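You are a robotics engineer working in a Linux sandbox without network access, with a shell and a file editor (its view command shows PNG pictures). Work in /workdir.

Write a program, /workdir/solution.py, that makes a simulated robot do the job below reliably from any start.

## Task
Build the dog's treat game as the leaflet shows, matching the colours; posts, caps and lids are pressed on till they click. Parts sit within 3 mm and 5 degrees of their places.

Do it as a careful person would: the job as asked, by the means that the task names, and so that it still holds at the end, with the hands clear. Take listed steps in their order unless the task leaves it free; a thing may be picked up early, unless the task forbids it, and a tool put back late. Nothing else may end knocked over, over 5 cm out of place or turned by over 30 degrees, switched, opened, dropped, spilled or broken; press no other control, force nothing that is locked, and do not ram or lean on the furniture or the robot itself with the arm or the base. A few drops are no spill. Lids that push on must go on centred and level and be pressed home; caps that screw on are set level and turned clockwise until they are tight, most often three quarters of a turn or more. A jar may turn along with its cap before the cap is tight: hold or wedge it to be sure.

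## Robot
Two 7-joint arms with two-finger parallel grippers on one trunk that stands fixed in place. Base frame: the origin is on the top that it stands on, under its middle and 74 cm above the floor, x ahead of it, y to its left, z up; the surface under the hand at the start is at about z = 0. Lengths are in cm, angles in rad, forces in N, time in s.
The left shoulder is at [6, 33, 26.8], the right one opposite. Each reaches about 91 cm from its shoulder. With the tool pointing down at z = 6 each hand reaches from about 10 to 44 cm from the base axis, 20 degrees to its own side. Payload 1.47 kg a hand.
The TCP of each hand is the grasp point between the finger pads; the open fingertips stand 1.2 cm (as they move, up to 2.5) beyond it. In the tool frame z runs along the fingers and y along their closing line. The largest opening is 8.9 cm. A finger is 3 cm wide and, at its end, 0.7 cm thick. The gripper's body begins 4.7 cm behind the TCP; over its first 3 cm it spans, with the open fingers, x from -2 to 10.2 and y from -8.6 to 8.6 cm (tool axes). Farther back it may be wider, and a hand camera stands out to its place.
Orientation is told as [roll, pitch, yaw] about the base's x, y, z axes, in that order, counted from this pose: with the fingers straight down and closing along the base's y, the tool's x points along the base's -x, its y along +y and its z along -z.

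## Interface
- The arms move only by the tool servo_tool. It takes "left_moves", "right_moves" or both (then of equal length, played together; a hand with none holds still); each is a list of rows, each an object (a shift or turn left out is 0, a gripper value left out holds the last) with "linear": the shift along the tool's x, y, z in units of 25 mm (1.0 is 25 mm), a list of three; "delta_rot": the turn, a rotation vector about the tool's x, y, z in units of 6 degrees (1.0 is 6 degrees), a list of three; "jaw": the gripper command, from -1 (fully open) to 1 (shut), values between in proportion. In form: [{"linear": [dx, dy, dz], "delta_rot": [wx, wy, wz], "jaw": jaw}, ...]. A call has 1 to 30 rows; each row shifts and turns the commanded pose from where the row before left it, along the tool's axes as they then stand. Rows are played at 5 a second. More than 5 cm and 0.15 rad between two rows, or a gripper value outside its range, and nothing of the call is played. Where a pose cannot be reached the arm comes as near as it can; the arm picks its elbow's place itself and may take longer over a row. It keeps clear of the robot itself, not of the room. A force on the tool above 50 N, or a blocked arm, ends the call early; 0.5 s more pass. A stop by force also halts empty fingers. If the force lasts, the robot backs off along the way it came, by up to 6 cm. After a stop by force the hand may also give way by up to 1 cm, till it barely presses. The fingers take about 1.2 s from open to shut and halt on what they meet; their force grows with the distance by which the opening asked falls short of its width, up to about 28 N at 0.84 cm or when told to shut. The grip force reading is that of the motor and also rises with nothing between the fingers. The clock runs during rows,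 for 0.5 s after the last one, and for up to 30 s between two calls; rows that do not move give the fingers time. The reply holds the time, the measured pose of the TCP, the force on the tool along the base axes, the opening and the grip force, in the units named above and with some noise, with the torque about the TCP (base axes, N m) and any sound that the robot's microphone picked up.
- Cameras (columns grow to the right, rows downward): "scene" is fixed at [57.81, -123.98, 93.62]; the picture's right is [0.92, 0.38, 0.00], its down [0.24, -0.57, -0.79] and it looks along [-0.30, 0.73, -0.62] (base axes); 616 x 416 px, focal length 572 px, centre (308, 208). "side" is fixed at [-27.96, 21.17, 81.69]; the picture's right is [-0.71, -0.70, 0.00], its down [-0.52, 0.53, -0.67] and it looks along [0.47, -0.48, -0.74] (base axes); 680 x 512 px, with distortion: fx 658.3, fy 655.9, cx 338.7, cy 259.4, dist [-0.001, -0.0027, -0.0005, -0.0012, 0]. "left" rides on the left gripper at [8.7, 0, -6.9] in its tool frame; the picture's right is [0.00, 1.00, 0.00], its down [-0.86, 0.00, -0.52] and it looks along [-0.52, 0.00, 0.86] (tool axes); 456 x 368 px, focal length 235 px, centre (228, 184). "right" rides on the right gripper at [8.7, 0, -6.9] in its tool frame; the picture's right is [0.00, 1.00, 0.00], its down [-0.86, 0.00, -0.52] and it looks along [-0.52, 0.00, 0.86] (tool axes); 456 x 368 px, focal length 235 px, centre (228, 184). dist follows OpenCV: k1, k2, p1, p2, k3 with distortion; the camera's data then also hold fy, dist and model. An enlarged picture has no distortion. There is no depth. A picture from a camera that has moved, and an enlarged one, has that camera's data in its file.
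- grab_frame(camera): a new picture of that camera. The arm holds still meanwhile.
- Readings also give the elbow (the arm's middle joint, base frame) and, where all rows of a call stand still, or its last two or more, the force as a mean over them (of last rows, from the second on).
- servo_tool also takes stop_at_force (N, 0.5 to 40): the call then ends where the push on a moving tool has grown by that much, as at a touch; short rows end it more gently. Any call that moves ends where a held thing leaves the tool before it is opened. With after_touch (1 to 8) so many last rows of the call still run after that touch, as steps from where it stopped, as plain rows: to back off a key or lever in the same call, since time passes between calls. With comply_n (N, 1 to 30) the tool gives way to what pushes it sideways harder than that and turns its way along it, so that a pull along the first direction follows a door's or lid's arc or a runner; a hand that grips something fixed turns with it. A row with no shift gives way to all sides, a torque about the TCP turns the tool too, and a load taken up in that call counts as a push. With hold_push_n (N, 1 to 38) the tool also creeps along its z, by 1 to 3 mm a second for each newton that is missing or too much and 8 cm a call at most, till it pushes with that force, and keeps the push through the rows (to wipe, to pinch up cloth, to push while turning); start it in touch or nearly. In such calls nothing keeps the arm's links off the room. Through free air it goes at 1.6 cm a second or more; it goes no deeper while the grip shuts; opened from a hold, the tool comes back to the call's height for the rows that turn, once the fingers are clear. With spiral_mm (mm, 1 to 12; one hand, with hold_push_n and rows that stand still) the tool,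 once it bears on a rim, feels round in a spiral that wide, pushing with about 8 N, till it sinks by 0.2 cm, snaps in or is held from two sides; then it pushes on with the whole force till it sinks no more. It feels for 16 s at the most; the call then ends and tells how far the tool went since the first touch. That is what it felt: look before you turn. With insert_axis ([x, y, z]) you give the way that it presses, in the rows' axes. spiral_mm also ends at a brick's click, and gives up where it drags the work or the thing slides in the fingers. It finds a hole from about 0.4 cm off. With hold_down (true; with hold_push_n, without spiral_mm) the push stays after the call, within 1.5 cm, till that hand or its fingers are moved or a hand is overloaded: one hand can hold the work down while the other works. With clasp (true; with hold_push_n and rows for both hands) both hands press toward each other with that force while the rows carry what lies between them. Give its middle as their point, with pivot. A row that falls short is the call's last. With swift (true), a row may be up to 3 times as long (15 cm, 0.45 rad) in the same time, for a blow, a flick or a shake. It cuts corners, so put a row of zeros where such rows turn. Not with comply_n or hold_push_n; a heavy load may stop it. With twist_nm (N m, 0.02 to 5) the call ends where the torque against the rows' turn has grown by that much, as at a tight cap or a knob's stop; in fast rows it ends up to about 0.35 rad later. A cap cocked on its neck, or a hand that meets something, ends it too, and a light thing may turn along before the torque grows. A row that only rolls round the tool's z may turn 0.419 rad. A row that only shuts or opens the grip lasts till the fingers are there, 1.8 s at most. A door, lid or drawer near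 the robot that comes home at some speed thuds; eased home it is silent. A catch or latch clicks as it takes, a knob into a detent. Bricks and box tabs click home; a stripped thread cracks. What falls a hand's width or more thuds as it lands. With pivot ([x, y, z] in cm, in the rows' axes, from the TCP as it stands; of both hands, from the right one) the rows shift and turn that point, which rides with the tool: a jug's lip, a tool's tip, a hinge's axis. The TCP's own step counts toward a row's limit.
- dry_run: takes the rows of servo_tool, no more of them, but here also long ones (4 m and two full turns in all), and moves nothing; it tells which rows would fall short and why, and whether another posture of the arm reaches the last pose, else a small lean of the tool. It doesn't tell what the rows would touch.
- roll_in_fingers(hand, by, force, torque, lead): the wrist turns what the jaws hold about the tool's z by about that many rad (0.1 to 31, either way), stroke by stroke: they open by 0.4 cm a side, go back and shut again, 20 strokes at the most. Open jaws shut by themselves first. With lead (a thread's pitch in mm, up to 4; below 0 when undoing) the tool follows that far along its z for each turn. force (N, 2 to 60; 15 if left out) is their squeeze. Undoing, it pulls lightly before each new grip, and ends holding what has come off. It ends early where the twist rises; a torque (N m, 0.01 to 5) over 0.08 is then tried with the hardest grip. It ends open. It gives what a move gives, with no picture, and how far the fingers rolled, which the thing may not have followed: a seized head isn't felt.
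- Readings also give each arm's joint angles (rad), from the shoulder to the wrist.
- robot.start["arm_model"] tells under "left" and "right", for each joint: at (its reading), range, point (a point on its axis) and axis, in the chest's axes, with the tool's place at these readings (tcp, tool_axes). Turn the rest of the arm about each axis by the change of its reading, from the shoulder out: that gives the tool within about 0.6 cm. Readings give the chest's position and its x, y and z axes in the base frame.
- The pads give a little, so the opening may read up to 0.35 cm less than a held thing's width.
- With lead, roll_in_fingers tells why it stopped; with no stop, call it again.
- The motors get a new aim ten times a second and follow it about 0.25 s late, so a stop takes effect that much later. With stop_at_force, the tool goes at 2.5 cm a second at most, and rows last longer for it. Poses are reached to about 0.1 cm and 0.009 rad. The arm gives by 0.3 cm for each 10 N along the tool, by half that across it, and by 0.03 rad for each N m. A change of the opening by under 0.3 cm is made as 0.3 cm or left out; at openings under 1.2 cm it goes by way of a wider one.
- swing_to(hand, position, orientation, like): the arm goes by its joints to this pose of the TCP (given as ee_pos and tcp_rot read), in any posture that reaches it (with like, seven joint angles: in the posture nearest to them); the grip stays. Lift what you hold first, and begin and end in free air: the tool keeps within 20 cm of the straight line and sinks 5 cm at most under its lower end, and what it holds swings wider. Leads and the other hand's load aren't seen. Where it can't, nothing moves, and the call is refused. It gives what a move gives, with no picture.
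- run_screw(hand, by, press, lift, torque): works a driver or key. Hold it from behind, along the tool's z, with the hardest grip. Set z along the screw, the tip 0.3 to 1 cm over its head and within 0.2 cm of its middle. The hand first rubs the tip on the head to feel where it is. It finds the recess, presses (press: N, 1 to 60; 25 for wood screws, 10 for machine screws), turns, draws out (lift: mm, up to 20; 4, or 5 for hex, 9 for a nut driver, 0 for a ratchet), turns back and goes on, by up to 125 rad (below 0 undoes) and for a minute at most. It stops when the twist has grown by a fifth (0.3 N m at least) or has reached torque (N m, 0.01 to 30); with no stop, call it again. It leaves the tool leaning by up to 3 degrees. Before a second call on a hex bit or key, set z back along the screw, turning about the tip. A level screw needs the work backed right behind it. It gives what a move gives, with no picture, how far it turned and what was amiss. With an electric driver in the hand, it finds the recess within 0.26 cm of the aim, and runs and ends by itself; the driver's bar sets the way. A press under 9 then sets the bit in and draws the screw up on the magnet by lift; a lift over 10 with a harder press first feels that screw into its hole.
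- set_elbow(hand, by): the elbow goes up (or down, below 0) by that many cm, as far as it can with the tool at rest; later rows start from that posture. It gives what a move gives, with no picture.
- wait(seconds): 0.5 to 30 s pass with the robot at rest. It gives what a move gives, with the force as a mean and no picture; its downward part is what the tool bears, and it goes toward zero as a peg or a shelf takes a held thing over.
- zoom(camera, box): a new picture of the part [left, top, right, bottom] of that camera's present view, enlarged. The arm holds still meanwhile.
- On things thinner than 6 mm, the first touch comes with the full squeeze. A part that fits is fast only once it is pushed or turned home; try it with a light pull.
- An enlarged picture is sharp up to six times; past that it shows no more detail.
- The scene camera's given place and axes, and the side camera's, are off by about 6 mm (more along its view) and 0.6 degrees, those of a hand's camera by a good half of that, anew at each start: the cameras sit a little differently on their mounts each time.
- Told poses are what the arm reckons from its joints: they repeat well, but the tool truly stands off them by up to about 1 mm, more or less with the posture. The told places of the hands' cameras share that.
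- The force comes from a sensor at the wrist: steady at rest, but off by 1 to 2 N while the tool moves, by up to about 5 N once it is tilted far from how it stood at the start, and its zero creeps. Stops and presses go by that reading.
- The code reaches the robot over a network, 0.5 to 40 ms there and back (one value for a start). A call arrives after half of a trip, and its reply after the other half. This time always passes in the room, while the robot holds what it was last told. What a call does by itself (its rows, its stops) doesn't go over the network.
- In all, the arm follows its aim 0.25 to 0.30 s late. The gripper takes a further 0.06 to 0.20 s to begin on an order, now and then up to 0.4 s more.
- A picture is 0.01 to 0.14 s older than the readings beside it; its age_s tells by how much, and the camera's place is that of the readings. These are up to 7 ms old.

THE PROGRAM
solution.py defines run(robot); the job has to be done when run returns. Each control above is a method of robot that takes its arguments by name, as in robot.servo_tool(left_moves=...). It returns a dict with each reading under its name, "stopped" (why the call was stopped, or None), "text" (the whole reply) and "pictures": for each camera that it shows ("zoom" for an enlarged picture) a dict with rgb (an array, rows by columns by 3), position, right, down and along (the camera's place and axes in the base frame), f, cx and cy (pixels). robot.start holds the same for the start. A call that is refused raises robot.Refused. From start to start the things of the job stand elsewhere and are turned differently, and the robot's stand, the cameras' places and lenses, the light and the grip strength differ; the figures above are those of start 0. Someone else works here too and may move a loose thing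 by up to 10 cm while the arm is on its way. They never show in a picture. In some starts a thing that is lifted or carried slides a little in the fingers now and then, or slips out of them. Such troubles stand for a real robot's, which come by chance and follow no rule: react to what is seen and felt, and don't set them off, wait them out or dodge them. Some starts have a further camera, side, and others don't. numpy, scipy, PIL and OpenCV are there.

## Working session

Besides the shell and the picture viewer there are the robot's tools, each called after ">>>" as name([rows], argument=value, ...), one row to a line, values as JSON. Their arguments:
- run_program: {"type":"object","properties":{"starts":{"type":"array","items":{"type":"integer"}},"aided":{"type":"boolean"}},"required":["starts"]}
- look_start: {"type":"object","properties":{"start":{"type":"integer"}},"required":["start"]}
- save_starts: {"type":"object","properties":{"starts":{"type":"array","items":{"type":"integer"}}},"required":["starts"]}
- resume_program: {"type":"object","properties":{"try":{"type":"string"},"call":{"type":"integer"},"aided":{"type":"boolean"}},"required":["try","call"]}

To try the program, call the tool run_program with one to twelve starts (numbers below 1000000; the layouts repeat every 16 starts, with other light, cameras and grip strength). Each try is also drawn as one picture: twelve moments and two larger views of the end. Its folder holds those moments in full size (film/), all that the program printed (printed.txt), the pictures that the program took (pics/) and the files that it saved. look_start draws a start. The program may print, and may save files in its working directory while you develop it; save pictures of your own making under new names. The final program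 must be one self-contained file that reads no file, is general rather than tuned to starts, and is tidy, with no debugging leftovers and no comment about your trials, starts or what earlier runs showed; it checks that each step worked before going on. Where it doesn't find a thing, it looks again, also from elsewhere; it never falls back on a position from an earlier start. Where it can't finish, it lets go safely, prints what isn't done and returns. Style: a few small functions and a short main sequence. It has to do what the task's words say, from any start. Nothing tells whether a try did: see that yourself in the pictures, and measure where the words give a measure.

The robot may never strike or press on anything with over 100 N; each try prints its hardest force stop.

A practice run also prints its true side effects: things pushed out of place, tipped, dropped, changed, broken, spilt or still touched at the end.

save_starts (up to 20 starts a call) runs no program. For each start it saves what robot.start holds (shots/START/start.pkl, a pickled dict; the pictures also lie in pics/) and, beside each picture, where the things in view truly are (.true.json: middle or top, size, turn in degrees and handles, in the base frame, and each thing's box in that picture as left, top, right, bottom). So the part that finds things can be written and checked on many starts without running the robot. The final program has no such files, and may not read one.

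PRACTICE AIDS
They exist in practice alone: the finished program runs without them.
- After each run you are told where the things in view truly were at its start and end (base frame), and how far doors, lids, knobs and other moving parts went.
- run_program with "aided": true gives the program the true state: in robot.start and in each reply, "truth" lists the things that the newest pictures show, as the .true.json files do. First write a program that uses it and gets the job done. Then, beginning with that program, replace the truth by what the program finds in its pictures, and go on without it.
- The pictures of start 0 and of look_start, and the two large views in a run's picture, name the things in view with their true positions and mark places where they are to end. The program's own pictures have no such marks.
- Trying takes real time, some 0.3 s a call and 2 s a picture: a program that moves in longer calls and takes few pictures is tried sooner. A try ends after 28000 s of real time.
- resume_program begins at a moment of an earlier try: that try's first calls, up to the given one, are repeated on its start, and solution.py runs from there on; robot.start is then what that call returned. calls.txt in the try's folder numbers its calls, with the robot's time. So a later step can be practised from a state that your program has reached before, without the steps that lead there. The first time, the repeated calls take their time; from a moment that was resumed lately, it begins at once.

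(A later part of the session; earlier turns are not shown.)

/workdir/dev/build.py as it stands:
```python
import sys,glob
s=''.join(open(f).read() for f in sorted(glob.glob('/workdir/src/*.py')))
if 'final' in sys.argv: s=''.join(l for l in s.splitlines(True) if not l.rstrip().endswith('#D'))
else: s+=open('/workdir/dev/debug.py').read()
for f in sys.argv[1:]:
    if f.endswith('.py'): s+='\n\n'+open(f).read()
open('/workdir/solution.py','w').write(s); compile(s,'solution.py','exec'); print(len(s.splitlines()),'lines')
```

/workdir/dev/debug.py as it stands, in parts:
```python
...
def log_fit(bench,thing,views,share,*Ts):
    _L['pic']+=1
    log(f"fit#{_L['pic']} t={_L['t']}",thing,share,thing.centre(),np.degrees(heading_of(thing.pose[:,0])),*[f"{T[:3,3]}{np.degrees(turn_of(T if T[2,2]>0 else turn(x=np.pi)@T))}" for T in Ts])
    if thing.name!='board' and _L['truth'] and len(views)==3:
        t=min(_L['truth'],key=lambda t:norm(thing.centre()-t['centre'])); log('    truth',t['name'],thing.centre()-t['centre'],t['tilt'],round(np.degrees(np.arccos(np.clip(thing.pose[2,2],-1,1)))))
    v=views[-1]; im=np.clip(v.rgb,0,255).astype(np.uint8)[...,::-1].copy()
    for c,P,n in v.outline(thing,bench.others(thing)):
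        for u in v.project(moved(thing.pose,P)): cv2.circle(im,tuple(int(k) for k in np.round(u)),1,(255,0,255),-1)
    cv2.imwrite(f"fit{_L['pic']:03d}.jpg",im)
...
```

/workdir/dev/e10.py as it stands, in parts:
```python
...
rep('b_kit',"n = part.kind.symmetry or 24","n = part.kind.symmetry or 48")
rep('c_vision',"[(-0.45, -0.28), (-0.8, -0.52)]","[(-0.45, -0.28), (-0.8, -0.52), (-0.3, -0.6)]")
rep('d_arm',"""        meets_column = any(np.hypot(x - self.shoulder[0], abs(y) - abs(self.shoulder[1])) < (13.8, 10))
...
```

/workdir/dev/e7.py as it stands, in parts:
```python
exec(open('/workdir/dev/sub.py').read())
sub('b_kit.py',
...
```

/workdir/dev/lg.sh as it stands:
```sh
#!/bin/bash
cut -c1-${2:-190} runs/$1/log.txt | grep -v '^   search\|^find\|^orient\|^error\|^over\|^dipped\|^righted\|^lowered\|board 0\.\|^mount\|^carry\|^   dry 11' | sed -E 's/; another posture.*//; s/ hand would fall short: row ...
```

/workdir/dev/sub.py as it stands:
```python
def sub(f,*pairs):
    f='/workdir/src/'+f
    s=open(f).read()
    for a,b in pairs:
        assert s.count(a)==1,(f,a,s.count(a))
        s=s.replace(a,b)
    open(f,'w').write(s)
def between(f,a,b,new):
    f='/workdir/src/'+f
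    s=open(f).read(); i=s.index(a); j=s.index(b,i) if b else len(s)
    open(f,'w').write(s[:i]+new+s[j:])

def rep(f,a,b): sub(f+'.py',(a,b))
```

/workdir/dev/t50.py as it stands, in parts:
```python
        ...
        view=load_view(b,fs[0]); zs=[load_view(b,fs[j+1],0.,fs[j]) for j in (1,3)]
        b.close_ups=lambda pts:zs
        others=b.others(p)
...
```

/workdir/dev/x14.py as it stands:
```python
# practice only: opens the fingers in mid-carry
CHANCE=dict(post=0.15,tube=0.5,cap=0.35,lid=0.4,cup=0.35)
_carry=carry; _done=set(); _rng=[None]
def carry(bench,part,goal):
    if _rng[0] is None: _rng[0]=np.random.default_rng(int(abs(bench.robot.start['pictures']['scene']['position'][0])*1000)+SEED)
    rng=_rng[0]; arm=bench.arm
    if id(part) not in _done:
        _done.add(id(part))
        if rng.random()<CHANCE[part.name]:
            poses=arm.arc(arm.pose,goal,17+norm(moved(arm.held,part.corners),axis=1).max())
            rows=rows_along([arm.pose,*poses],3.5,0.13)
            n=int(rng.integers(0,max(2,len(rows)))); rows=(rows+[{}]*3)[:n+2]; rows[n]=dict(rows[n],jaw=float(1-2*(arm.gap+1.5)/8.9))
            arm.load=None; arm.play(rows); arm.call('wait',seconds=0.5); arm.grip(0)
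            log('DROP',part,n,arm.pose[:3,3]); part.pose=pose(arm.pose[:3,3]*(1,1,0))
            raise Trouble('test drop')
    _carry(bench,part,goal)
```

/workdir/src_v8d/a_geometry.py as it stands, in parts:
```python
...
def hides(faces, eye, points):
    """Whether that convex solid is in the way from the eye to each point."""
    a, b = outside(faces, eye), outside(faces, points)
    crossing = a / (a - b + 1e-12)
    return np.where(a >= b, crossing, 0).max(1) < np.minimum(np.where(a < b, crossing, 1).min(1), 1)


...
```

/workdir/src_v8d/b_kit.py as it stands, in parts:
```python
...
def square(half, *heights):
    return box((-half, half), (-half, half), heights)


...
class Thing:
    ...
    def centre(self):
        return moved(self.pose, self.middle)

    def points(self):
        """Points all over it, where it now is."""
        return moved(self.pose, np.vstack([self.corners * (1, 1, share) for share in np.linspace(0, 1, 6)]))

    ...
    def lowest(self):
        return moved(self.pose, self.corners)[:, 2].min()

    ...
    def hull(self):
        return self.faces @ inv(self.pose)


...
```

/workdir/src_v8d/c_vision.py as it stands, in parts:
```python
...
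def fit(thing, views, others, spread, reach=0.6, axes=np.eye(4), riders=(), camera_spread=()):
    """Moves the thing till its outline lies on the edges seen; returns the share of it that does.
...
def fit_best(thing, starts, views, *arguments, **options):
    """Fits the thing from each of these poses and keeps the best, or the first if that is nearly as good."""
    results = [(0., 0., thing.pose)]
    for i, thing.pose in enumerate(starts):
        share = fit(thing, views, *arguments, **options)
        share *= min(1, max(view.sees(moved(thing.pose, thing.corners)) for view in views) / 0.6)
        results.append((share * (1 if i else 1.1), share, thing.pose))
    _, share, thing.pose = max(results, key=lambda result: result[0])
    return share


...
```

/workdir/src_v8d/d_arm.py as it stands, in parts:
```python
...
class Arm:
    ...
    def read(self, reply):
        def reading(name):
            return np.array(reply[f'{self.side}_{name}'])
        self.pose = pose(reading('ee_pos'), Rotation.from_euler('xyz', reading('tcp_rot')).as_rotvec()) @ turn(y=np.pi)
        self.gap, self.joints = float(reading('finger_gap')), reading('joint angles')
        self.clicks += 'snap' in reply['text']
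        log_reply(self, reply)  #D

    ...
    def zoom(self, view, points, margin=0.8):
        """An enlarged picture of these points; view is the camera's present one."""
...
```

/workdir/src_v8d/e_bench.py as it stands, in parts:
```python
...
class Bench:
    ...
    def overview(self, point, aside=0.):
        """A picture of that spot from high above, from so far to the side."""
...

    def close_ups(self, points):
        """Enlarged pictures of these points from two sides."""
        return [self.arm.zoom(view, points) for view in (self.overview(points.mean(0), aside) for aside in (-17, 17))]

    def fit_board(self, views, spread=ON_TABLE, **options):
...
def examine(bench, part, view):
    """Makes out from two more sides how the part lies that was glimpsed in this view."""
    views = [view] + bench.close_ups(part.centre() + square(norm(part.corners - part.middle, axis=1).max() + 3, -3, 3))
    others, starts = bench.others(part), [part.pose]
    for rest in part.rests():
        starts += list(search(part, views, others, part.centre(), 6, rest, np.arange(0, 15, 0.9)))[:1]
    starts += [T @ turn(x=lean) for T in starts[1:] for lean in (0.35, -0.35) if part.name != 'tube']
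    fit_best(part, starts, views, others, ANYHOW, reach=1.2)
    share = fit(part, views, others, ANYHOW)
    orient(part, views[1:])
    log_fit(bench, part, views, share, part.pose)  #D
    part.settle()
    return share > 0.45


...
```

View /workdir/dev/a.png

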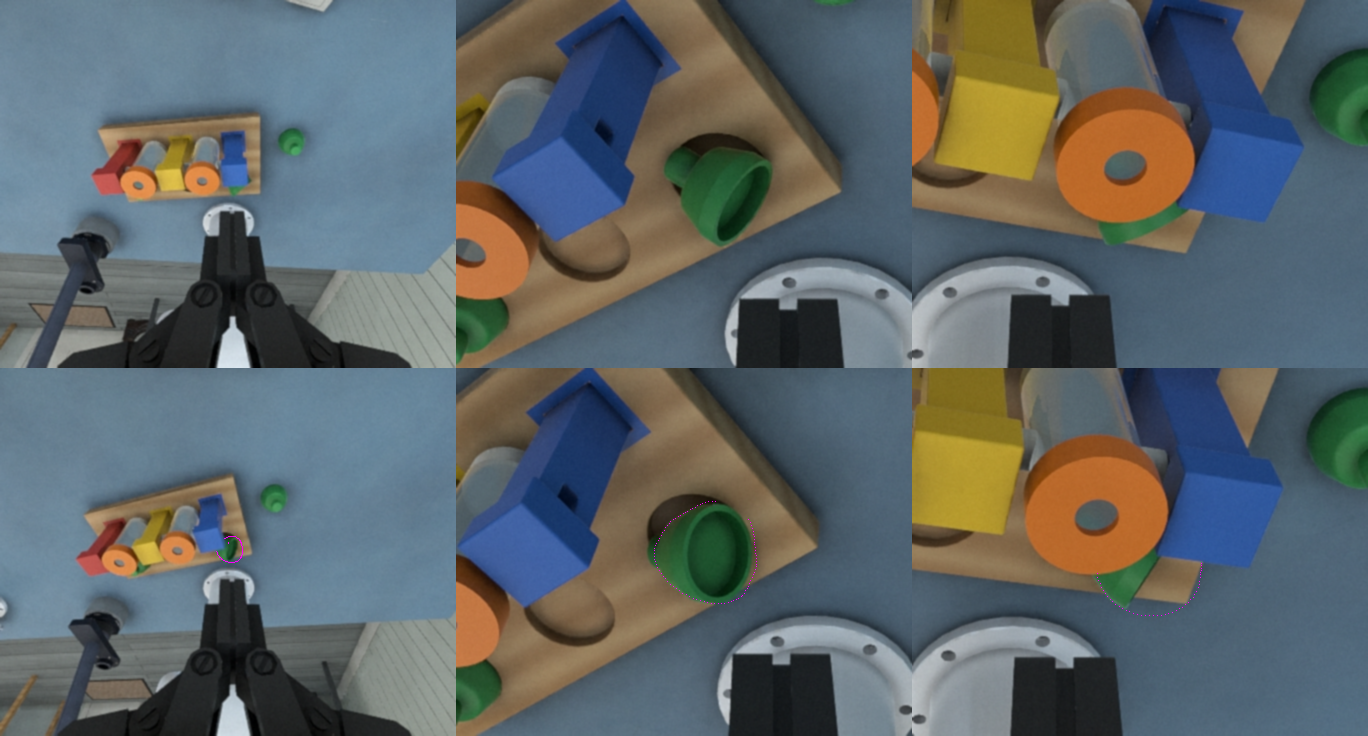

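```bash
cd /workdir && cat > /tmp/e.py <<'EOF'
exec(open('/workdir/dev/sub.py').read())
rep('e_bench', '''    def close_ups(self, points):
        """Enlarged pictures of these points from two sides."""
        return [self.arm.zoom(view, points) for view in (self.overview(points.mean(0), aside) for aside in (-17, 17))]
''', '''    def close_ups(self, points, aside=17):
        """Enlarged pictures of these points from two sides."""
        views = (self.overview(points.mean(0), side * aside) for side in (-1, 1))
        return [view.arm.zoom(view, points) for view in views]
''')
rep('e_bench', '''    """Makes out from two more sides how the part lies that was glimpsed in this view."""
    views = [view] + bench.close_ups(part.centre() + square(norm(part.corners - part.middle, axis=1).max() + 3, -3, 3))
    others, starts = bench.others(part), [part.pose]
''', '''    """Makes out how the part lies that was glimpsed in this view: from two more sides, or four if it is hidden."""
    around = part.centre() + square(norm(part.corners - part.middle, axis=1).max() + 3, -3, 3)
    views, others, starts = [view] + bench.close_ups(around), bench.others(part), [part.pose]
    if any(hides(other.hull(), close.told[:3, 3], part.centre()[None]) for other in others for close in views[1:]):
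        views += bench.close_ups(around, aside=32)
''')
rep('c_vision', '''        share = fit(thing, views, *arguments, **options)
''', '''        share = fit(thing, views, *arguments, **options) * (thing.lowest() > -1)
''')
EOF
python3 /tmp/e.py; sed -i 's/len(views)==3/len(views)>=3/' dev/debug.py; sed -i 's/b.close_ups=lambda pts:zs/b.close_ups=lambda pts,aside=17:zs if aside==17 else []/' dev/t50.py; python3 dev/t50.py 057_start{1,8,9,14} > /tmp/a.txt & python3 dev/t50.py 057_start{19,20,23,28} > /tmp/b.txt; wait; cat /tmp/a.txt /tmp/b.txt | cut -c1-120; bash dev/lg.sh 057_start9 140 | grep -A14 "DROP orange" | grep -v "=====" | head -44
```

```text
057_start9 649_right.png orange lid True err 10.2 tilt 180 got 180 (then 10.2) [37.6 -5.7  0.8]
057_start9 823_left.png orange lid True err 11.3 tilt 0 got 90 (then 11.4) [46.2  1.2  0.8]
057_start14 817_right.png green cup False err 1.1 tilt 116 got 94 (then 0.1) [ 13.4 -20.9   1.8]
good 31 bad 3 82s
057_start20 235_right.png tube True err 20.6 tilt 90 got 20 (then 0.1) [  5.8 -59.7   2.2]
057_start20 1067_right.png green cup True err 2.5 tilt 117 got 8 (then 2.4) [ 34.7 -50.6   1.8]
good 31 bad 2 82s
DROP orange lid 7 [36.89 -5.14 21.7 ]
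TROUBLE 4 t=827.2 orange lid test drop
fit#64 t=852.4 orange lid 0.90 [37.64 -5.74 0.88] 1.08 [37.67 -5.77 1.63][ 2.1 -2.23 -1.04]
 truth orange lid [ 0.04 -0.04 0.08] 180 177
plan orange lid right 1.40 build [52.88 0.7 2.66 0.26 0. 0. ] [30.85 0.21 15.58 -1.36 -0. -0. ]
fit#65 t=868.0 orange lid 0.97 [46.36 1.28 0.75] -3.61
plan orange lid right -8.59 build [52.95 0.7 2.51 0.28 0. 0. ] [30.85 0.21 15.58 -1.36 -0. -0. ]
last look 1.00 0.19
 ! t=883.3 ['heard: thud']
DROP orange lid 10 [45.38 -8.34 21.89]
TROUBLE 5 t=886.1 orange lid test drop
fit#67 t=912.0 orange lid 0.91 [47.02 -9.53 0.9 ] 2.77 [47.04 -9.56 1.65][ 1.88 -1.86 -2.74]
 truth orange lid [ 9.42 -3.83 0.1 ] 180 177
plan orange lid right 32.08 stand [47.23 0.53 2.96 1.61 -0.52 -0.02] [49. 1.02 3.03 1.3 1.01 -0.28]
fit#68 t=930.0 orange lid 1.00 [46.97 -9.42 0.75] -2.31
plan orange lid right 22.02 stand [47.3 0.53 2.96 1.52 -0.52 0.03] [49. 1.02 3.03 1.3 1.01 -0.28]
last look 0.89 0.19
set down [-0.05 -0.03 0.17] [ 0.52 0.61 0.13 2.06 1.17 1.11 -2.6 ]
plan orange lid right 23.53 stand [49.9 1.08 3.56 1.24 0. -0. ] [49. 1.02 3.56 1.3 0. -0. ]
fit#69 t=973.4 orange lid 1.00 [29.88 10.06 2.5 ] 42.49
plan orange lid right 13.53 stand [49.53 1.08 3.56 1.23 -0. 0. ] [49. 1.02 3.56 1.3 -0. -0. ]
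last look 1.00 0.15
set down [ 0.09 0.03 -0.01] [ 0.73 0.39 0.29 2.16 -0.2 0.61 -1.16]
```

```bash
cd /workdir && rm -rf src_v8e && cp -r src src_v8e && echo "SEED=3" > /tmp/p.py && python3 dev/build.py dev/x14.py /tmp/p.py
```

```text
1570 lines
```

>>> run_program(starts=[10,13,23,21,22,26,27,30], aided=true)

```text
start 10: the program ran to its end; ended at 2174 s after 1381 calls; force stops 0; side effects: none; picture: runs/058_start10/film.png
truly, at the start (base frame, cm): treat game board middle [23.7, -23.0, 1.4], turned -81.0 degrees; green cup middle [29.2, -43.3, 2.3], turned 101.0 degrees; green cup middle [35.5, -56.5, 2.3], turned 71.0 degrees; green cup middle [30.6, -66.9, 2.3], turned 81.0 degrees; treat tube middle [18.5, -46.7, 5.0], turned -70.0 degrees; treat tube middle [21.7, -64.3, 5.0], turned -118.0 degrees; red post middle [17.4, 15.8, 6.0], turned -114.0 degrees; red post cap middle [15.8, 6.2, 1.0], turned -51.0 degrees; yellow post middle [8.7, 2.8, 6.0], turned -57.0 degrees; yellow post cap middle [24.3, 4.5, 1.0], turned -85.0 degrees; blue post middle [12.5, -3.2, 6.0], turned -115.0 degrees; blue post cap middle [20.0, -1.6, 1.0], turned -84.0 degrees; orange lid middle [43.5, -0.8, 0.8], turned 98.0 degrees; orange lid middle [26.5, 14.3, 0.8], turned 107.0 degrees; leaflet middle [62.0, -23.5, 13.3], turned -98.0 degrees
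truly, at the end (base frame, cm): treat game board middle [23.6, -23.2, 1.4], turned -81.0 degrees; green cup middle [21.0, -33.6, 4.2], turned 65.0 degrees; green cup middle [19.4, -24.1, 4.2], turned 62.0 degrees; green cup middle [17.7, -14.4, 4.2], turned -92.0 degrees; treat tube middle [28.4, -27.5, 9.1], turned 99.0 degrees; treat tube middle [26.9, -18.0, 9.1], turned -81.0 degrees; red post middle [26.0, -13.1, 6.9], turned -81.0 degrees; red post cap middle [26.0, -13.1, 12.7], turned -81.0 degrees; yellow post middle [27.6, -22.6, 6.9], turned -81.0 degrees; yellow post cap middle [27.6, -22.6, 12.7], turned -81.0 degrees; blue post middle [29.2, -32.1, 6.9], turned 99.0 degrees; blue post cap middle [29.2, -32.1, 12.7], turned -170.0 degrees; orange lid middle [26.9, -18.0, 13.8], turned 115.0 degrees; orange lid middle [28.4, -27.5, 13.8], turned 62.0 degrees
tube: test drop
tube: stopped in row 8 (right hand): the force on the tool changed by as much as was asked; the commanded pose now lies on the row's line, as far along as the tool got
tube: test drop
blue cap: test drop
orange lid: test drop
orange lid: test drop
orange lid: the fingers closed to 1.5 cm
green cup: test drop
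green cup: test drop
green cup: test drop
the kit: the right hand fell short of its aim
The game is built.

start 13: the program ran to its end; ended at 1924 s after 1243 calls; force stops 0; side effects: none; picture: runs/058_start13/film.png
truly, at the start (base frame, cm): treat game board middle [25.8, -22.1, 1.4], turned -92.0 degrees; green cup middle [36.2, -43.4, 2.3], turned 86.0 degrees; green cup middle [31.0, -56.7, 2.3], turned 86.0 degrees; green cup middle [30.9, -68.7, 2.3], turned 93.0 degrees; treat tube middle [19.6, -45.2, 5.0], turned -87.0 degrees; treat tube middle [22.0, -57.2, 5.0], turned -82.0 degrees; red post middle [8.4, 6.3, 6.0], turned -56.0 degrees; red post cap middle [17.0, 7.8, 1.0], turned -98.0 degrees; yellow post middle [9.1, -7.3, 6.0], turned -124.0 degrees; yellow post cap middle [20.1, -3.2, 1.0], turned -94.0 degrees; blue post middle [8.5, -15.0, 6.0], turned -67.0 degrees; blue post cap middle [29.9, 1.0, 1.0], turned -88.0 degrees; orange lid middle [41.3, 2.3, 0.8], turned 72.0 degrees; orange lid middle [40.3, 10.6, 0.8], turned 64.0 degrees; leaflet middle [55.0, -24.6, 13.3], turned -81.0 degrees
truly, at the end (base frame, cm): treat game board middle [25.8, -21.8, 1.4], turned -92.0 degrees; green cup middle [21.2, -31.2, 4.2], turned 68.0 degrees; green cup middle [21.9, -11.9, 4.2], turned -95.0 degrees; green cup middle [21.5, -21.6, 4.2], turned -76.0 degrees; treat tube middle [30.0, -17.3, 9.1], turned 88.0 degrees; treat tube middle [29.6, -26.8, 9.1], turned 88.0 degrees; red post middle [30.2, -12.3, 6.9], turned -92.0 degrees; red post cap middle [30.2, -12.3, 12.7], turned -92.0 degrees; yellow post middle [29.8, -21.9, 6.9], turned 88.0 degrees; yellow post cap middle [29.8, -21.9, 12.7], turned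 87.0 degrees; blue post middle [29.4, -31.5, 6.9], turned -92.0 degrees; blue post cap middle [29.4, -31.5, 12.7], turned -92.0 degrees; orange lid middle [29.6, -26.8, 13.8], turned 167.0 degrees; orange lid middle [30.0, -17.3, 13.8], turned 17.0 degrees
tube: test drop
tube: the fingers closed to 6.2 cm
yellow cap: test drop
orange lid: test drop
orange lid: test drop
orange lid: it did not stand up
orange lid: it slipped out of the fingers
green cup: test drop
the kit: the right hand fell short of its aim
The game is built.

start 23: the program ran to its end; ended at 1494 s after 973 calls; force stops 0; side effects: none; picture: runs/058_start23/film.png
truly, at the start (base frame, cm): treat game board middle [24.6, -23.3, 1.4], turned -103.0 degrees; green cup middle [33.8, -45.8, 2.3], turned 106.0 degrees; green cup middle [22.3, -47.2, 2.3], turned 97.0 degrees; green cup middle [39.9, -58.5, 2.3], turned 108.0 degrees; treat tube middle [14.1, -49.5, 5.0], turned -105.0 degrees; treat tube middle [21.9, -62.7, 5.0], turned -78.0 degrees; red post middle [12.3, 11.4, 6.0], turned -73.0 degrees; red post cap middle [23.7, 15.0, 1.0], turned -122.0 degrees; yellow post middle [11.7, 2.5, 6.0], turned -120.0 degrees; yellow post cap middle [41.4, -5.9, 1.0], turned -70.0 degrees; blue post middle [21.4, -2.9, 6.0], turned -90.0 degrees; blue post cap middle [29.1, -0.6, 1.0], turned -88.0 degrees; orange lid middle [43.2, 2.1, 0.8], turned 85.0 degrees; orange lid middle [33.4, 10.6, 0.8], turned 118.0 degrees; leaflet middle [59.7, -24.2, 13.3], turned -93.0 degrees
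truly, at the end (base frame, cm): treat game board middle [24.6, -23.3, 1.4], turned -104.0 degrees; green cup middle [20.4, -22.2, 4.2], turned -103.0 degrees; green cup middle [18.2, -31.5, 4.2], turned -156.0 degrees; green cup middle [22.7, -12.8, 4.2], turned -96.0 degrees; treat tube middle [27.4, -28.9, 9.1], turned 76.0 degrees; treat tube middle [29.7, -19.6, 9.1], turned 76.0 degrees; red post middle [30.8, -14.9, 6.9], turned -104.0 degrees; red post cap middle [30.8, -14.9, 12.8], turned -104.0 degrees; yellow post middle [28.5, -24.3, 6.9], turned 76.0 degrees; yellow post cap middle [28.5, -24.3, 12.7], turned -104.0 degrees; blue post middle [26.2, -33.6, 6.9], turned -104.0 degrees; blue post cap middle [26.2, -33.6, 12.7], turned 76.0 degrees; orange lid middle [29.7, -19.6, 13.8], turned 45.0 degrees; orange lid middle [27.4, -28.9, 13.8], turned 147.0 degrees
blue post: test drop
tube: test drop
blue cap: test drop
orange lid: test drop
orange lid: test drop
The game is built.

start 21: the program ran to its end; ended at 1303 s after 888 calls; force stops 0; side effects: none; picture: runs/058_start21/film.png
truly, at the start (base frame, cm): treat game board middle [30.7, -23.3, 1.4], turned -89.0 degrees; green cup middle [39.6, -44.7, 2.3], turned 98.0 degrees; green cup middle [34.5, -53.0, 2.3], turned 56.0 degrees; green cup middle [40.5, -65.6, 2.3], turned 67.0 degrees; treat tube middle [17.8, -47.4, 5.0], turned -114.0 degrees; treat tube middle [19.7, -61.0, 5.0], turned -101.0 degrees; red post middle [12.6, 11.3, 6.0], turned -113.0 degrees; red post cap middle [20.8, 10.8, 1.0], turned -98.0 degrees; yellow post middle [12.6, -8.6, 6.0], turned -94.0 degrees; yellow post cap middle [27.0, 5.3, 1.0], turned -87.0 degrees; blue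 post middle [20.7, 0.9, 6.0], turned -84.0 degrees; blue post cap middle [26.1, -4.2, 1.0], turned -101.0 degrees; orange lid middle [33.3, -3.5, 0.8], turned 112.0 degrees; orange lid middle [29.7, 13.5, 0.8], turned 120.0 degrees; leaflet middle [59.9, -30.1, 13.3], turned -81.0 degrees
truly, at the end (base frame, cm): treat game board middle [30.6, -23.0, 1.4], turned -89.0 degrees; green cup middle [25.9, -13.5, 4.2], turned 158.0 degrees; green cup middle [26.4, -32.7, 4.2], turned -134.0 degrees; green cup middle [26.2, -23.0, 4.2], turned -101.0 degrees; treat tube middle [34.7, -27.9, 9.1], turned 91.0 degrees; treat tube middle [34.5, -18.0, 9.1], turned 91.0 degrees; red post middle [34.4, -13.3, 6.9], turned 91.0 degrees; red post cap middle [34.4, -13.3, 12.7], turned -179.0 degrees; yellow post middle [34.6, -22.9, 6.9], turned -89.0 degrees; yellow post cap middle [34.6, -22.9, 12.7], turned -90.0 degrees; blue post middle [34.8, -32.5, 6.9], turned 91.0 degrees; blue post cap middle [34.8, -32.5, 12.7], turned -179.0 degrees; orange lid middle [34.7, -27.9, 13.8], turned 122.0 degrees; orange lid middle [34.5, -18.0, 13.8], turned 139.0 degrees
red cap: test drop
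blue cap: it is not where it was
orange lid: test drop
green cup: test drop
green cup: it slipped out of the fingers
green cup: test drop
The game is built.

start 22: the program ran to its end; ended at 2114 s after 1345 calls; force stops 0; side effects: none; picture: runs/058_start22/film.png
truly, at the start (base frame, cm): treat game board middle [31.4, -28.8, 1.4], turned -93.0 degrees; green cup middle [28.0, -52.5, 2.3], turned 51.0 degrees; green cup middle [38.0, -55.6, 2.3], turned 65.0 degrees; green cup middle [34.7, -64.8, 2.3], turned 90.0 degrees; treat tube middle [10.1, -46.7, 5.0], turned -74.0 degrees; treat tube middle [15.4, -63.3, 5.0], turned -104.0 degrees; red post middle [8.2, -4.6, 6.0], turned -102.0 degrees; red post cap middle [28.2, 8.6, 1.0], turned -97.0 degrees; yellow post middle [18.5, 1.6, 6.0], turned -87.0 degrees; yellow post cap middle [21.9, -8.3, 1.0], turned -88.0 degrees; blue post middle [16.0, -18.4, 6.0], turned -78.0 degrees; blue post cap middle [29.6, -4.8, 1.0], turned -83.0 degrees; orange lid middle [44.2, -7.1, 0.8], turned 59.0 degrees; orange lid middle [28.3, 2.3, 0.8], turned 89.0 degrees; leaflet middle [60.3, -33.5, 13.3], turned -89.0 degrees
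truly, at the end (base frame, cm): treat game board middle [31.4, -28.8, 1.4], turned -94.0 degrees; green cup middle [26.5, -38.2, 4.2], turned -110.0 degrees; green cup middle [27.8, -18.8, 4.2], turned -88.0 degrees; green cup middle [27.2, -28.4, 4.2], turned -88.0 degrees; treat tube middle [35.1, -33.9, 9.1], turned -94.0 degrees; treat tube middle [35.8, -24.3, 9.1], turned -94.0 degrees; red post middle [36.0, -19.5, 6.9], turned -94.0 degrees; red post cap middle [36.0, -19.5, 12.7], turned -3.0 degrees; yellow post middle [35.4, -29.0, 6.9], turned -93.0 degrees; yellow post cap middle [35.4, -29.0, 12.8], turned -94.0 degrees; blue post middle [34.8, -38.6, 6.9], turned 87.0 degrees; blue post cap middle [34.8, -38.6, 12.7], turned 177.0 degrees; orange lid middle [35.1, -33.9, 13.8], turned -59.0 degrees; orange lid middle [35.7, -24.3, 13.8], turned -29.0 degrees
yellow post: test drop
tube: test drop
tube: the fingers closed to 5.2 cm
red cap: test drop
blue cap: test drop
orange lid: test drop
orange lid: test drop
green cup: test drop
green cup: test drop
the kit: the right hand fell short of its aim
The game is built.

start 26: the program ran to its end; ended at 1948 s after 1257 calls; force stops 0; side effects: treat tube0 was dropped, not set down; treat tube1 was dropped, not set down; yellow post was dropped, not set down; picture: runs/058_start26/film.png
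truly, at the start (base frame, cm): treat game board middle [23.7, -23.0, 1.4], turned -81.0 degrees; green cup middle [29.2, -43.3, 2.3], turned 101.0 degrees; green cup middle [35.5, -56.5, 2.3], turned 71.0 degrees; green cup middle [30.6, -66.9, 2.3], turned 81.0 degrees; treat tube middle [18.5, -46.7, 5.0], turned -70.0 degrees; treat tube middle [21.7, -64.3, 5.0], turned -118.0 degrees; red post middle [17.4, 15.8, 6.0], turned -114.0 degrees; red post cap middle [15.8, 6.2, 1.0], turned -51.0 degrees; yellow post middle [8.7, 2.8, 6.0], turned -57.0 degrees; yellow post cap middle [24.3, 4.5, 1.0], turned -85.0 degrees; blue post middle [12.5, -3.2, 6.0], turned -115.0 degrees; blue post cap middle [20.0, -1.6, 1.0], turned -84.0 degrees; orange lid middle [43.5, -0.8, 0.8], turned 98.0 degrees; orange lid middle [26.5, 14.3, 0.8], turned 107.0 degrees; leaflet middle [62.0, -23.5, 13.3], turned -98.0 degrees
truly, at the end (base frame, cm): treat game board middle [23.2, -19.9, 1.4], turned -78.0 degrees; green cup middle [21.0, -30.0, 4.2], turned 137.0 degrees; green cup middle [17.0, -11.2, 4.2], turned -88.0 degrees; green cup middle [19.1, -20.7, 4.2], turned 16.0 degrees; treat tube middle [28.1, -23.6, 9.1], turned 102.0 degrees; treat tube middle [26.1, -14.4, 9.1], turned 102.0 degrees; red post middle [25.1, -9.7, 6.9], turned -78.0 degrees; red post cap middle [25.1, -9.7, 12.7], turned 102.0 degrees; yellow post middle [27.1, -19.0, 6.9], turned -78.0 degrees; yellow post cap middle [27.1, -19.0, 12.7], turned -168.0 degrees; blue post middle [29.1, -28.4, 6.9], turned 102.0 degrees; blue post cap middle [29.1, -28.4, 12.7], turned 102.0 degrees; orange lid middle [28.1, -23.6, 13.8], turned 167.0 degrees; orange lid middle [26.1, -14.4, 13.8],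 turned 138.0 degrees
yellow post: test drop
tube: test drop
tube: test drop
red cap: it is not where it was
yellow cap: test drop
yellow cap: the board is not where it was
orange lid: test drop
green cup: test drop
green cup: it slipped out of the fingers
green cup: it is not where it was
green cup: it slipped out of the fingers
The game is built.

start 27: the program ran to its end; ended at 2307 s after 1462 calls; force stops 0; side effects: none; picture: runs/058_start27/film.png
truly, at the start (base frame, cm): treat game board middle [34.3, -27.8, 1.4], turned -108.0 degrees; green cup middle [34.6, -50.6, 2.3], turned 75.0 degrees; green cup middle [41.5, -59.5, 2.3], turned 76.0 degrees; green cup middle [32.5, -66.1, 2.3], turned 120.0 degrees; treat tube middle [15.4, -53.4, 5.0], turned -89.0 degrees; treat tube middle [24.2, -56.1, 5.0], turned -108.0 degrees; red post middle [16.9, 5.4, 6.0], turned -124.0 degrees; red post cap middle [27.2, 9.2, 1.0], turned -119.0 degrees; yellow post middle [12.2, -1.4, 6.0], turned -55.0 degrees; yellow post cap middle [34.5, 2.4, 1.0], turned -99.0 degrees; blue post middle [24.5, -4.9, 6.0], turned -54.0 degrees; blue post cap middle [31.9, -5.1, 1.0], turned -71.0 degrees; orange lid middle [42.9, -5.5, 0.8], turned 79.0 degrees; orange lid middle [52.2, 4.2, 0.8], turned 125.0 degrees; leaflet middle [62.4, -28.8, 13.3], turned -96.0 degrees
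truly, at the end (base frame, cm): treat game board middle [34.5, -27.7, 1.4], turned -107.0 degrees; green cup middle [30.5, -26.4, 4.2], turned -92.0 degrees; green cup middle [33.4, -17.2, 4.2], turned -156.0 degrees; green cup middle [27.5, -35.6, 4.2], turned 174.0 degrees; treat tube middle [36.9, -33.5, 9.1], turned -107.0 degrees; treat tube middle [39.7, -24.5, 9.1], turned 73.0 degrees; red post middle [41.2, -19.7, 6.9], turned 73.0 degrees; red post cap middle [41.2, -19.7, 12.7], turned 162.0 degrees; yellow post middle [38.4, -28.9, 6.9], turned -107.0 degrees; yellow post cap middle [38.4, -28.9, 12.7], turned -17.0 degrees; blue post middle [35.5, -38.0, 6.9], turned -108.0 degrees; blue post cap middle [35.5, -38.0, 12.7], turned -108.0 degrees; orange lid middle [39.7, -24.5, 13.8], turned 101.0 degrees; orange lid middle [37.0, -33.6, 13.8], turned 34.0 degrees
red post: test drop
tube: test drop
tube: it slipped out of the fingers
tube: it slipped out of the fingers
tube: the fingers closed to 5.2 cm
tube: the fingers closed to 5.2 cm
red cap: test drop
red cap: it slipped out of the fingers
red cap: it is not where it was
yellow cap: test drop
orange lid: test drop
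orange lid: the right hand fell short of its aim
orange lid: the left hand fell short of its aim
green cup: it is not where it was
green cup: test drop
green cup: test drop
The game is built.

start 30: the program ran to its end; ended at 1668 s after 1013 calls; force stops 0; side effects: none; picture: runs/058_start30/film.png
truly, at the start (base frame, cm): treat game board middle [24.0, -26.5, 1.4], turned -92.0 degrees; green cup middle [38.2, -35.4, 2.3], turned 62.0 degrees; green cup middle [39.3, -44.3, 2.3], turned 94.0 degrees; green cup middle [33.6, -66.3, 2.3], turned 117.0 degrees; treat tube middle [16.7, -48.6, 5.0], turned -58.0 degrees; treat tube middle [14.0, -62.6, 5.0], turned -85.0 degrees; red post middle [12.4, 9.9, 6.0], turned -83.0 degrees; red post cap middle [21.5, 11.0, 1.0], turned -113.0 degrees; yellow post middle [9.3, -6.2, 6.0], turned -61.0 degrees; yellow post cap middle [41.3, -6.8, 1.0], turned -77.0 degrees; blue post middle [15.0, -7.2, 6.0], turned -61.0 degrees; blue post cap middle [22.6, -6.9, 1.0], turned -103.0 degrees; orange lid middle [37.5, 2.9, 0.8], turned 98.0 degrees; orange lid middle [46.2, 9.8, 0.8], turned 105.0 degrees; leaflet middle [59.2, -32.8, 13.3], turned -83.0 degrees
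truly, at the end (base frame, cm): treat game board middle [24.1, -26.4, 1.4], turned -91.0 degrees; green cup middle [20.0, -16.5, 4.2], turned -156.0 degrees; green cup middle [-6.8, -31.1, 1.8], turned -129.0 degrees; green cup middle [33.6, -66.3, 2.3], turned 117.0 degrees; treat tube middle [28.0, -31.3, 9.1], turned -91.0 degrees; treat tube middle [28.2, -21.6, 9.1], turned 89.0 degrees; red post middle [28.3, -16.9, 6.9], turned -91.0 degrees; red post cap middle [28.3, -16.9, 12.7], turned -91.0 degrees; yellow post middle [28.1, -26.5, 6.9], turned -92.0 degrees; yellow post cap middle [28.1, -26.5, 12.7], turned -2.0 degrees; blue post middle [27.9, -36.1, 6.9], turned 89.0 degrees; blue post cap middle [27.8, -36.0, 12.8], turned 89.0 degrees; orange lid middle [28.2, -21.6, 13.8], turned 134.0 degrees; orange lid middle [28.0, -31.3, 13.8], turned 165.0 degrees
tube: test drop
tube: the fingers closed to 6.3 cm
tube: it is not where it was
green cup: test drop
green cup: no hand can move it
green cup: no hand can move it
green cup: no hand can move it
green cup: no hand can move it
green cup: no hand can move it
green cup: no hand can move it
green cup: no hand can move it
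green cup: no hand can move it
green cup: no hand can move it
green cup: no hand can move it
green cup: no hand can move it
Not done: green cup, green cup
```

```bash
cd /workdir && cp dev/final_v7.py solution.py; for s in 10 13 22; do t=$(grep "TROUBLE.*None" runs/058_start$s/log.txt | head -1 | sed -E 's/.*t=([0-9.]+).*/\1/'); echo "--- $s t=$t"; grep -B2 "TROUBLE.*None" runs/058_start$s/log.txt | cut -c1-110; awk -F'[= ]' -v t=$t '$2>t-9 && $2<t+12' runs/058_start$s/moves.txt | sed -E 's/F=\[[^]]*\] //' | cut -c1-170; done; grep -c "TROUBLE.*None" runs/05[5-7]*/log.txt runs/03[4-7]*/log.txt | grep -v ":0"
```

```text
--- 10 t=2158.8
error green cup [-0.02  0.16 -0.25] [-0.51 -0.22 -0.14]
out of place
TROUBLE 11 t=2158.8 None the right hand fell short of its aim
t=2153.8 right p=[26.64, -5.43, 36.01] gap=0.0 q=[1.92, 0.204, -1.107, 1.546, -3.065, -1.534, 3.035] el=[7.6, -23.6, 55.01]  []
t=2154.9 right p=[26.65, -5.44, 36.0] gap=0.0 q=[1.918, 0.204, -1.107, 1.546, -3.063, -1.534, 3.035] el=[7.6, -23.6, 55.01]  []
t=2157.2 right p=[26.65, -5.44, 36.0] gap=0.0 q=[1.918, 0.204, -1.107, 1.546, -3.063, -1.534, 3.035] el=[7.6, -23.6, 55.01]  []
t=2158.1 right p=[26.59, -5.52, 40.09] gap=0.0 q=[1.817, 0.218, -1.031, 1.398, -3.06, -1.655, 3.018] el=[8.19, -23.19, 54.81]  []
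t=2158.8 right p=[26.51, -5.51, 40.23] gap=0.0 q=[1.833, 0.208, -1.033, 1.401, -3.07, -1.651, 3.028] el=[8.09, -23.49, 54.92]  []
t=2160.8 right p=[26.52, -5.52, 40.23] gap=0.0 q=[1.831, 0.208, -1.033, 1.401, -3.07, -1.651, 3.028] el=[8.09, -23.49, 54.92]  []
t=2167.3 right p=[28.7, -2.57, 41.99] gap=0.0 q=[0.665, -0.293, 0.208, 1.78, 0.061, 1.648, -0.059] el=[2.51, -34.29, 56.3]  []
t=2168.2 right p=[28.74, -2.58, 42.0] gap=0.0 q=[0.665, -0.291, 0.208, 1.778, 0.063, 1.649, -0.059] el=[2.6, -34.3, 56.3]  []
--- 13 t=1908.0
error green cup [-0.04  0.06 -0.25] [-0.42 -0.54  0.04]
out of place
TROUBLE 9 t=1908.0 None the right hand fell short of its aim
t=1899.4 right p=[40.86, -29.51, 35.97] gap=0.0 q=[0.735, 0.157, -0.838, 1.546, -2.911, -1.536, 2.922] el=[14.61, -30.48, 55.19]  []
t=1903.5 right p=[27.0, -4.81, 35.99] gap=0.0 q=[1.93, 0.222, -1.122, 1.534, -3.06, -1.518, 3.028] el=[7.41, -23.2, 54.89]  []
t=1904.6 right p=[27.01, -4.82, 35.99] gap=0.0 q=[1.929, 0.222, -1.121, 1.534, -3.06, -1.518, 3.026] el=[7.41, -23.2, 54.89]  []
t=1906.3 right p=[27.01, -4.81, 35.99] gap=0.0 q=[1.929, 0.222, -1.121, 1.534, -3.06, -1.518, 3.026] el=[7.41, -23.2, 54.89]  []
t=1907.3 right p=[26.88, -4.89, 40.87] gap=0.0 q=[1.817, 0.23, -1.037, 1.358, -3.058, -1.656, 3.007] el=[8.11, -22.91, 54.7]  []
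t=1908.0 right p=[26.83, -5.0, 40.98] gap=0.0 q=[1.831, 0.216, -1.038, 1.365, -3.067, -1.649, 3.019] el=[8.11, -23.21, 54.78]  []
t=1910.0 right p=[26.84, -4.99, 41.0] gap=0.0 q=[1.831, 0.216, -1.038, 1.365, -3.067, -1.649, 3.019] el=[8.11, -23.21, 54.78]  []
t=1917.0 right p=[28.68, -2.5, 41.98] gap=0.0 q=[0.667, -0.295, 0.208, 1.784, 0.061, 1.642, -0.065] el=[2.49, -34.41, 56.31]  []
t=1917.9 right p=[28.7, -2.51, 41.99] gap=0.0 q=[0.667, -0.295, 0.208, 1.784, 0.061, 1.642, -0.065] el=[2.49, -34.41, 56.31]  []
--- 22 t=2100.2
error green cup [ 0.    0.09 -0.21] [-0.45 -0.57 -0.26]
out of place
TROUBLE 10 t=2100.2 None the right hand fell short of its aim
t=2094.4 right p=[36.25, -13.58, 35.93] gap=0.0 q=[-1.405, -0.534, 1.492, 1.55, -2.721, -1.566, 2.686] el=[8.69, -17.8, 52.2]  []
t=2095.5 right p=[36.26, -13.6, 35.93] gap=0.0 q=[-1.405, -0.534, 1.492, 1.548, -2.721, -1.566, 2.686] el=[8.8, -17.81, 52.2]  []
t=2098.4 right p=[36.28, -13.62, 35.96] gap=0.0 q=[-1.553, -0.239, 1.991, 1.524, -3.053, -1.497, 3.025] el=[10.59, -23.9, 54.79]  []
t=2099.4 right p=[36.16, -13.59, 41.22] gap=0.0 q=[-1.724, -0.244, 2.143, 1.321, -3.063, -1.651, 3.025] el=[11.91, -23.88, 54.5]  []
t=2100.2 right p=[36.21, -13.62, 41.29] gap=0.0 q=[-1.728, -0.248, 2.142, 1.316, -3.06, -1.655, 3.019] el=[11.91, -23.88, 54.5]  []
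t=2102.2 right p=[36.21, -13.61, 41.29] gap=0.0 q=[-1.728, -0.25, 2.142, 1.316, -3.06, -1.655, 3.019] el=[11.9, -23.8, 54.5]  []
t=2108.2 right p=[37.97, -12.47, 41.97] gap=0.0 q=[0.372, -0.288, 0.161, 1.78, 0.042, 1.646, -0.045] el=[2.6, -33.4, 56.4]  []
t=2109.1 right p=[37.98, -12.46, 41.98] gap=0.0 q=[0.372, -0.288, 0.161, 1.78, 0.042, 1.646, -0.044] el=[2.6, -33.4, 56.4]  []
runs/037_start109/log.txt:1
```

```bash
cd /workdir && grep -h "^pressed 5" runs/058*/log.txt | awk '{print $3}' | sort -n | awk '{a[NR]=$1} END{print NR,a[1],a[int(NR/2)],a[NR-2],a[NR-1],a[NR]}'; grep -h -B1 "^slid" runs/058*/log.txt | grep -A1 drag | grep -v "^--" | cut -c1-60 | paste - - | head -12; bash dev/lg.sh 058_start30 150 | sed -n '/DROP green/,$p' | head -14; grep -m1 -B3 "TROUBLE.*board is not" runs/058_start26/log.txt | cut -c1-150
```

```text
61 0.06 0.15 0.21 0.22 0.22
plan orange lid right 56.77 drag [36.87  0.51  4.83 -2.5  -0	slid [ 0.08 -0.02 -1.65]
plan tube right 49.16 drag [14.5   0.44 10.42 -1.85 -0.29  0	slid [  2.04 -12.78  -0.37]
plan tube right 49.99 drag [14.68  0.35 10.42  2.17  0.25  0	slid [ 0.09  0.02 -4.1 ]
plan tube right 32.16 drag [15.96 -0.19 10.09  0.17 -0.   -0	slid [-0.03  0.02 -3.24]
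DROP green cup 17 [ 22.36 -26.17 23.74]
TROUBLE 4 t=1005.2 green cup test drop
fit#81 t=1063.3 green cup 0.85 [ -6.72 -31.17 1.84] 179.16 [ -7. -33.23 2.84][ 18.6 -90.41 146.79]
 truth green cup [ 0.08 -0.07 0.04] 117 116
===== green cup
 dry 16 right: the arm would meet the robot's body; short by 3.2 cm and 0.0 rad
no reach right 79.29 [11.39 2.56 3.61 2.13 0.51 0.32] [12.64 2.83 3.61 1.86 0.58 0.17] False
 dry 16 right: the arm would meet the robot's body; short by 0.9 cm and 0.0 rad; another postu
no reach right 85.92 [13.88 -2.76 3.61 -1.98 -0.55 0.24] [12.91 -3.01 3.61 -1.72 -0.59 0.09] False
 dry 25 right: the arm would meet the robot's body; short 
no reach right 85.55 [12.87 2.94 2.68 1.63 1.05 0.07] [42. 1.02 3.86 1.3 -0.5 0.14] True
 dry 25 right: the arm would meet the robot's body; short by 14.0 
no reach right 88.27 [12.87 2.95 2.83 1.62 0.9 0.05] [42. 1.02 3.73 1.3 -0.65 0.18] True
 dry 25 right: the arm would meet the robot's body; short by 2.5 c
carry 20.81
fit#73 t=1200.7 yellow cap 0.89 [ 27.84 -22.43  20.25] -170.52 [-0.09  0.03  2.7 ][-0.53 -0.41 90.1 ] [-0.06 -0.    2.7 ][ 0.27  0.18 90.08]
fit#74 t=1200.7 board 0.31 [ 23.65 -22.04   1.5 ] -78.09
TROUBLE 6 t=1200.7 yellow cap the board is not where it was
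```

```bash
cd /workdir; ls; ls dev | head -100; wc -l src/*; md5sum solution.py dev/final_v7.py
```

```text
dev
pics
runs
shots
solution.py
src
src_old
src_v1
src_v2
src_v3
src_v4
src_v5
src_v6
src_v7
src_v8a
src_v8b
src_v8c
src_v8d
src_v8e
start0
a.png
b.png
base.py
brief.sh
build.py
c1.py
c2.py
calls.py
debug.py
e1.py
e10.py
e11.py
e12.py
e13.py
e14.py
e15.py
e16.py
e17.py
e18.py
e19.py
e2.py
e3.py
e4.py
e5.py
e6.py
e7.py
e8.py
e9.py
final_v6.py
final_v7.py
fix0.npy
inhand.pkl
inhand_o.pkl
lg.sh
lib.py
m.png
m0.png
m1.png
m1.py
m2.png
m2.py
m3.png
m3.py
m4.py
m5.py
measure.py
mont.py
o1.txt
o_a.txt
o_b.txt
o_new.txt
o_old.txt
pics.py
s1.py
s2.py
sol_012.py
story.py
sub.py
summ.py
t1.py
t10.py
t11.py
t12.py
t13.py
t14.py
t15.py
t16.py
t17.py
t18.py
t19.py
t2.py
t20.py
t21.py
t22.py
t23.py
t24.py
t25.py
t26.py
t27.py
t28.py
t29.py
t3.py
t30.py
t31.py
t32.py
t4.py
t40.py
t41.py
t42.py
t43.py
t44.py
t45.py
t46.py
t47.py
t48.py
t49.py
t5.py
t50.py
t51.py
t6.py
   85 src/a_geometry.py
  203 src/b_kit.py
  288 src/c_vision.py
  192 src/d_arm.py
  213 src/e_bench.py
  186 src/f_plan.py
  353 src/g_steps.py
 1520 total
fc8e1073a5b752bcd7c6503510b058d5  solution.py
fc8e1073a5b752bcd7c6503510b058d5  dev/final_v7.py
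```

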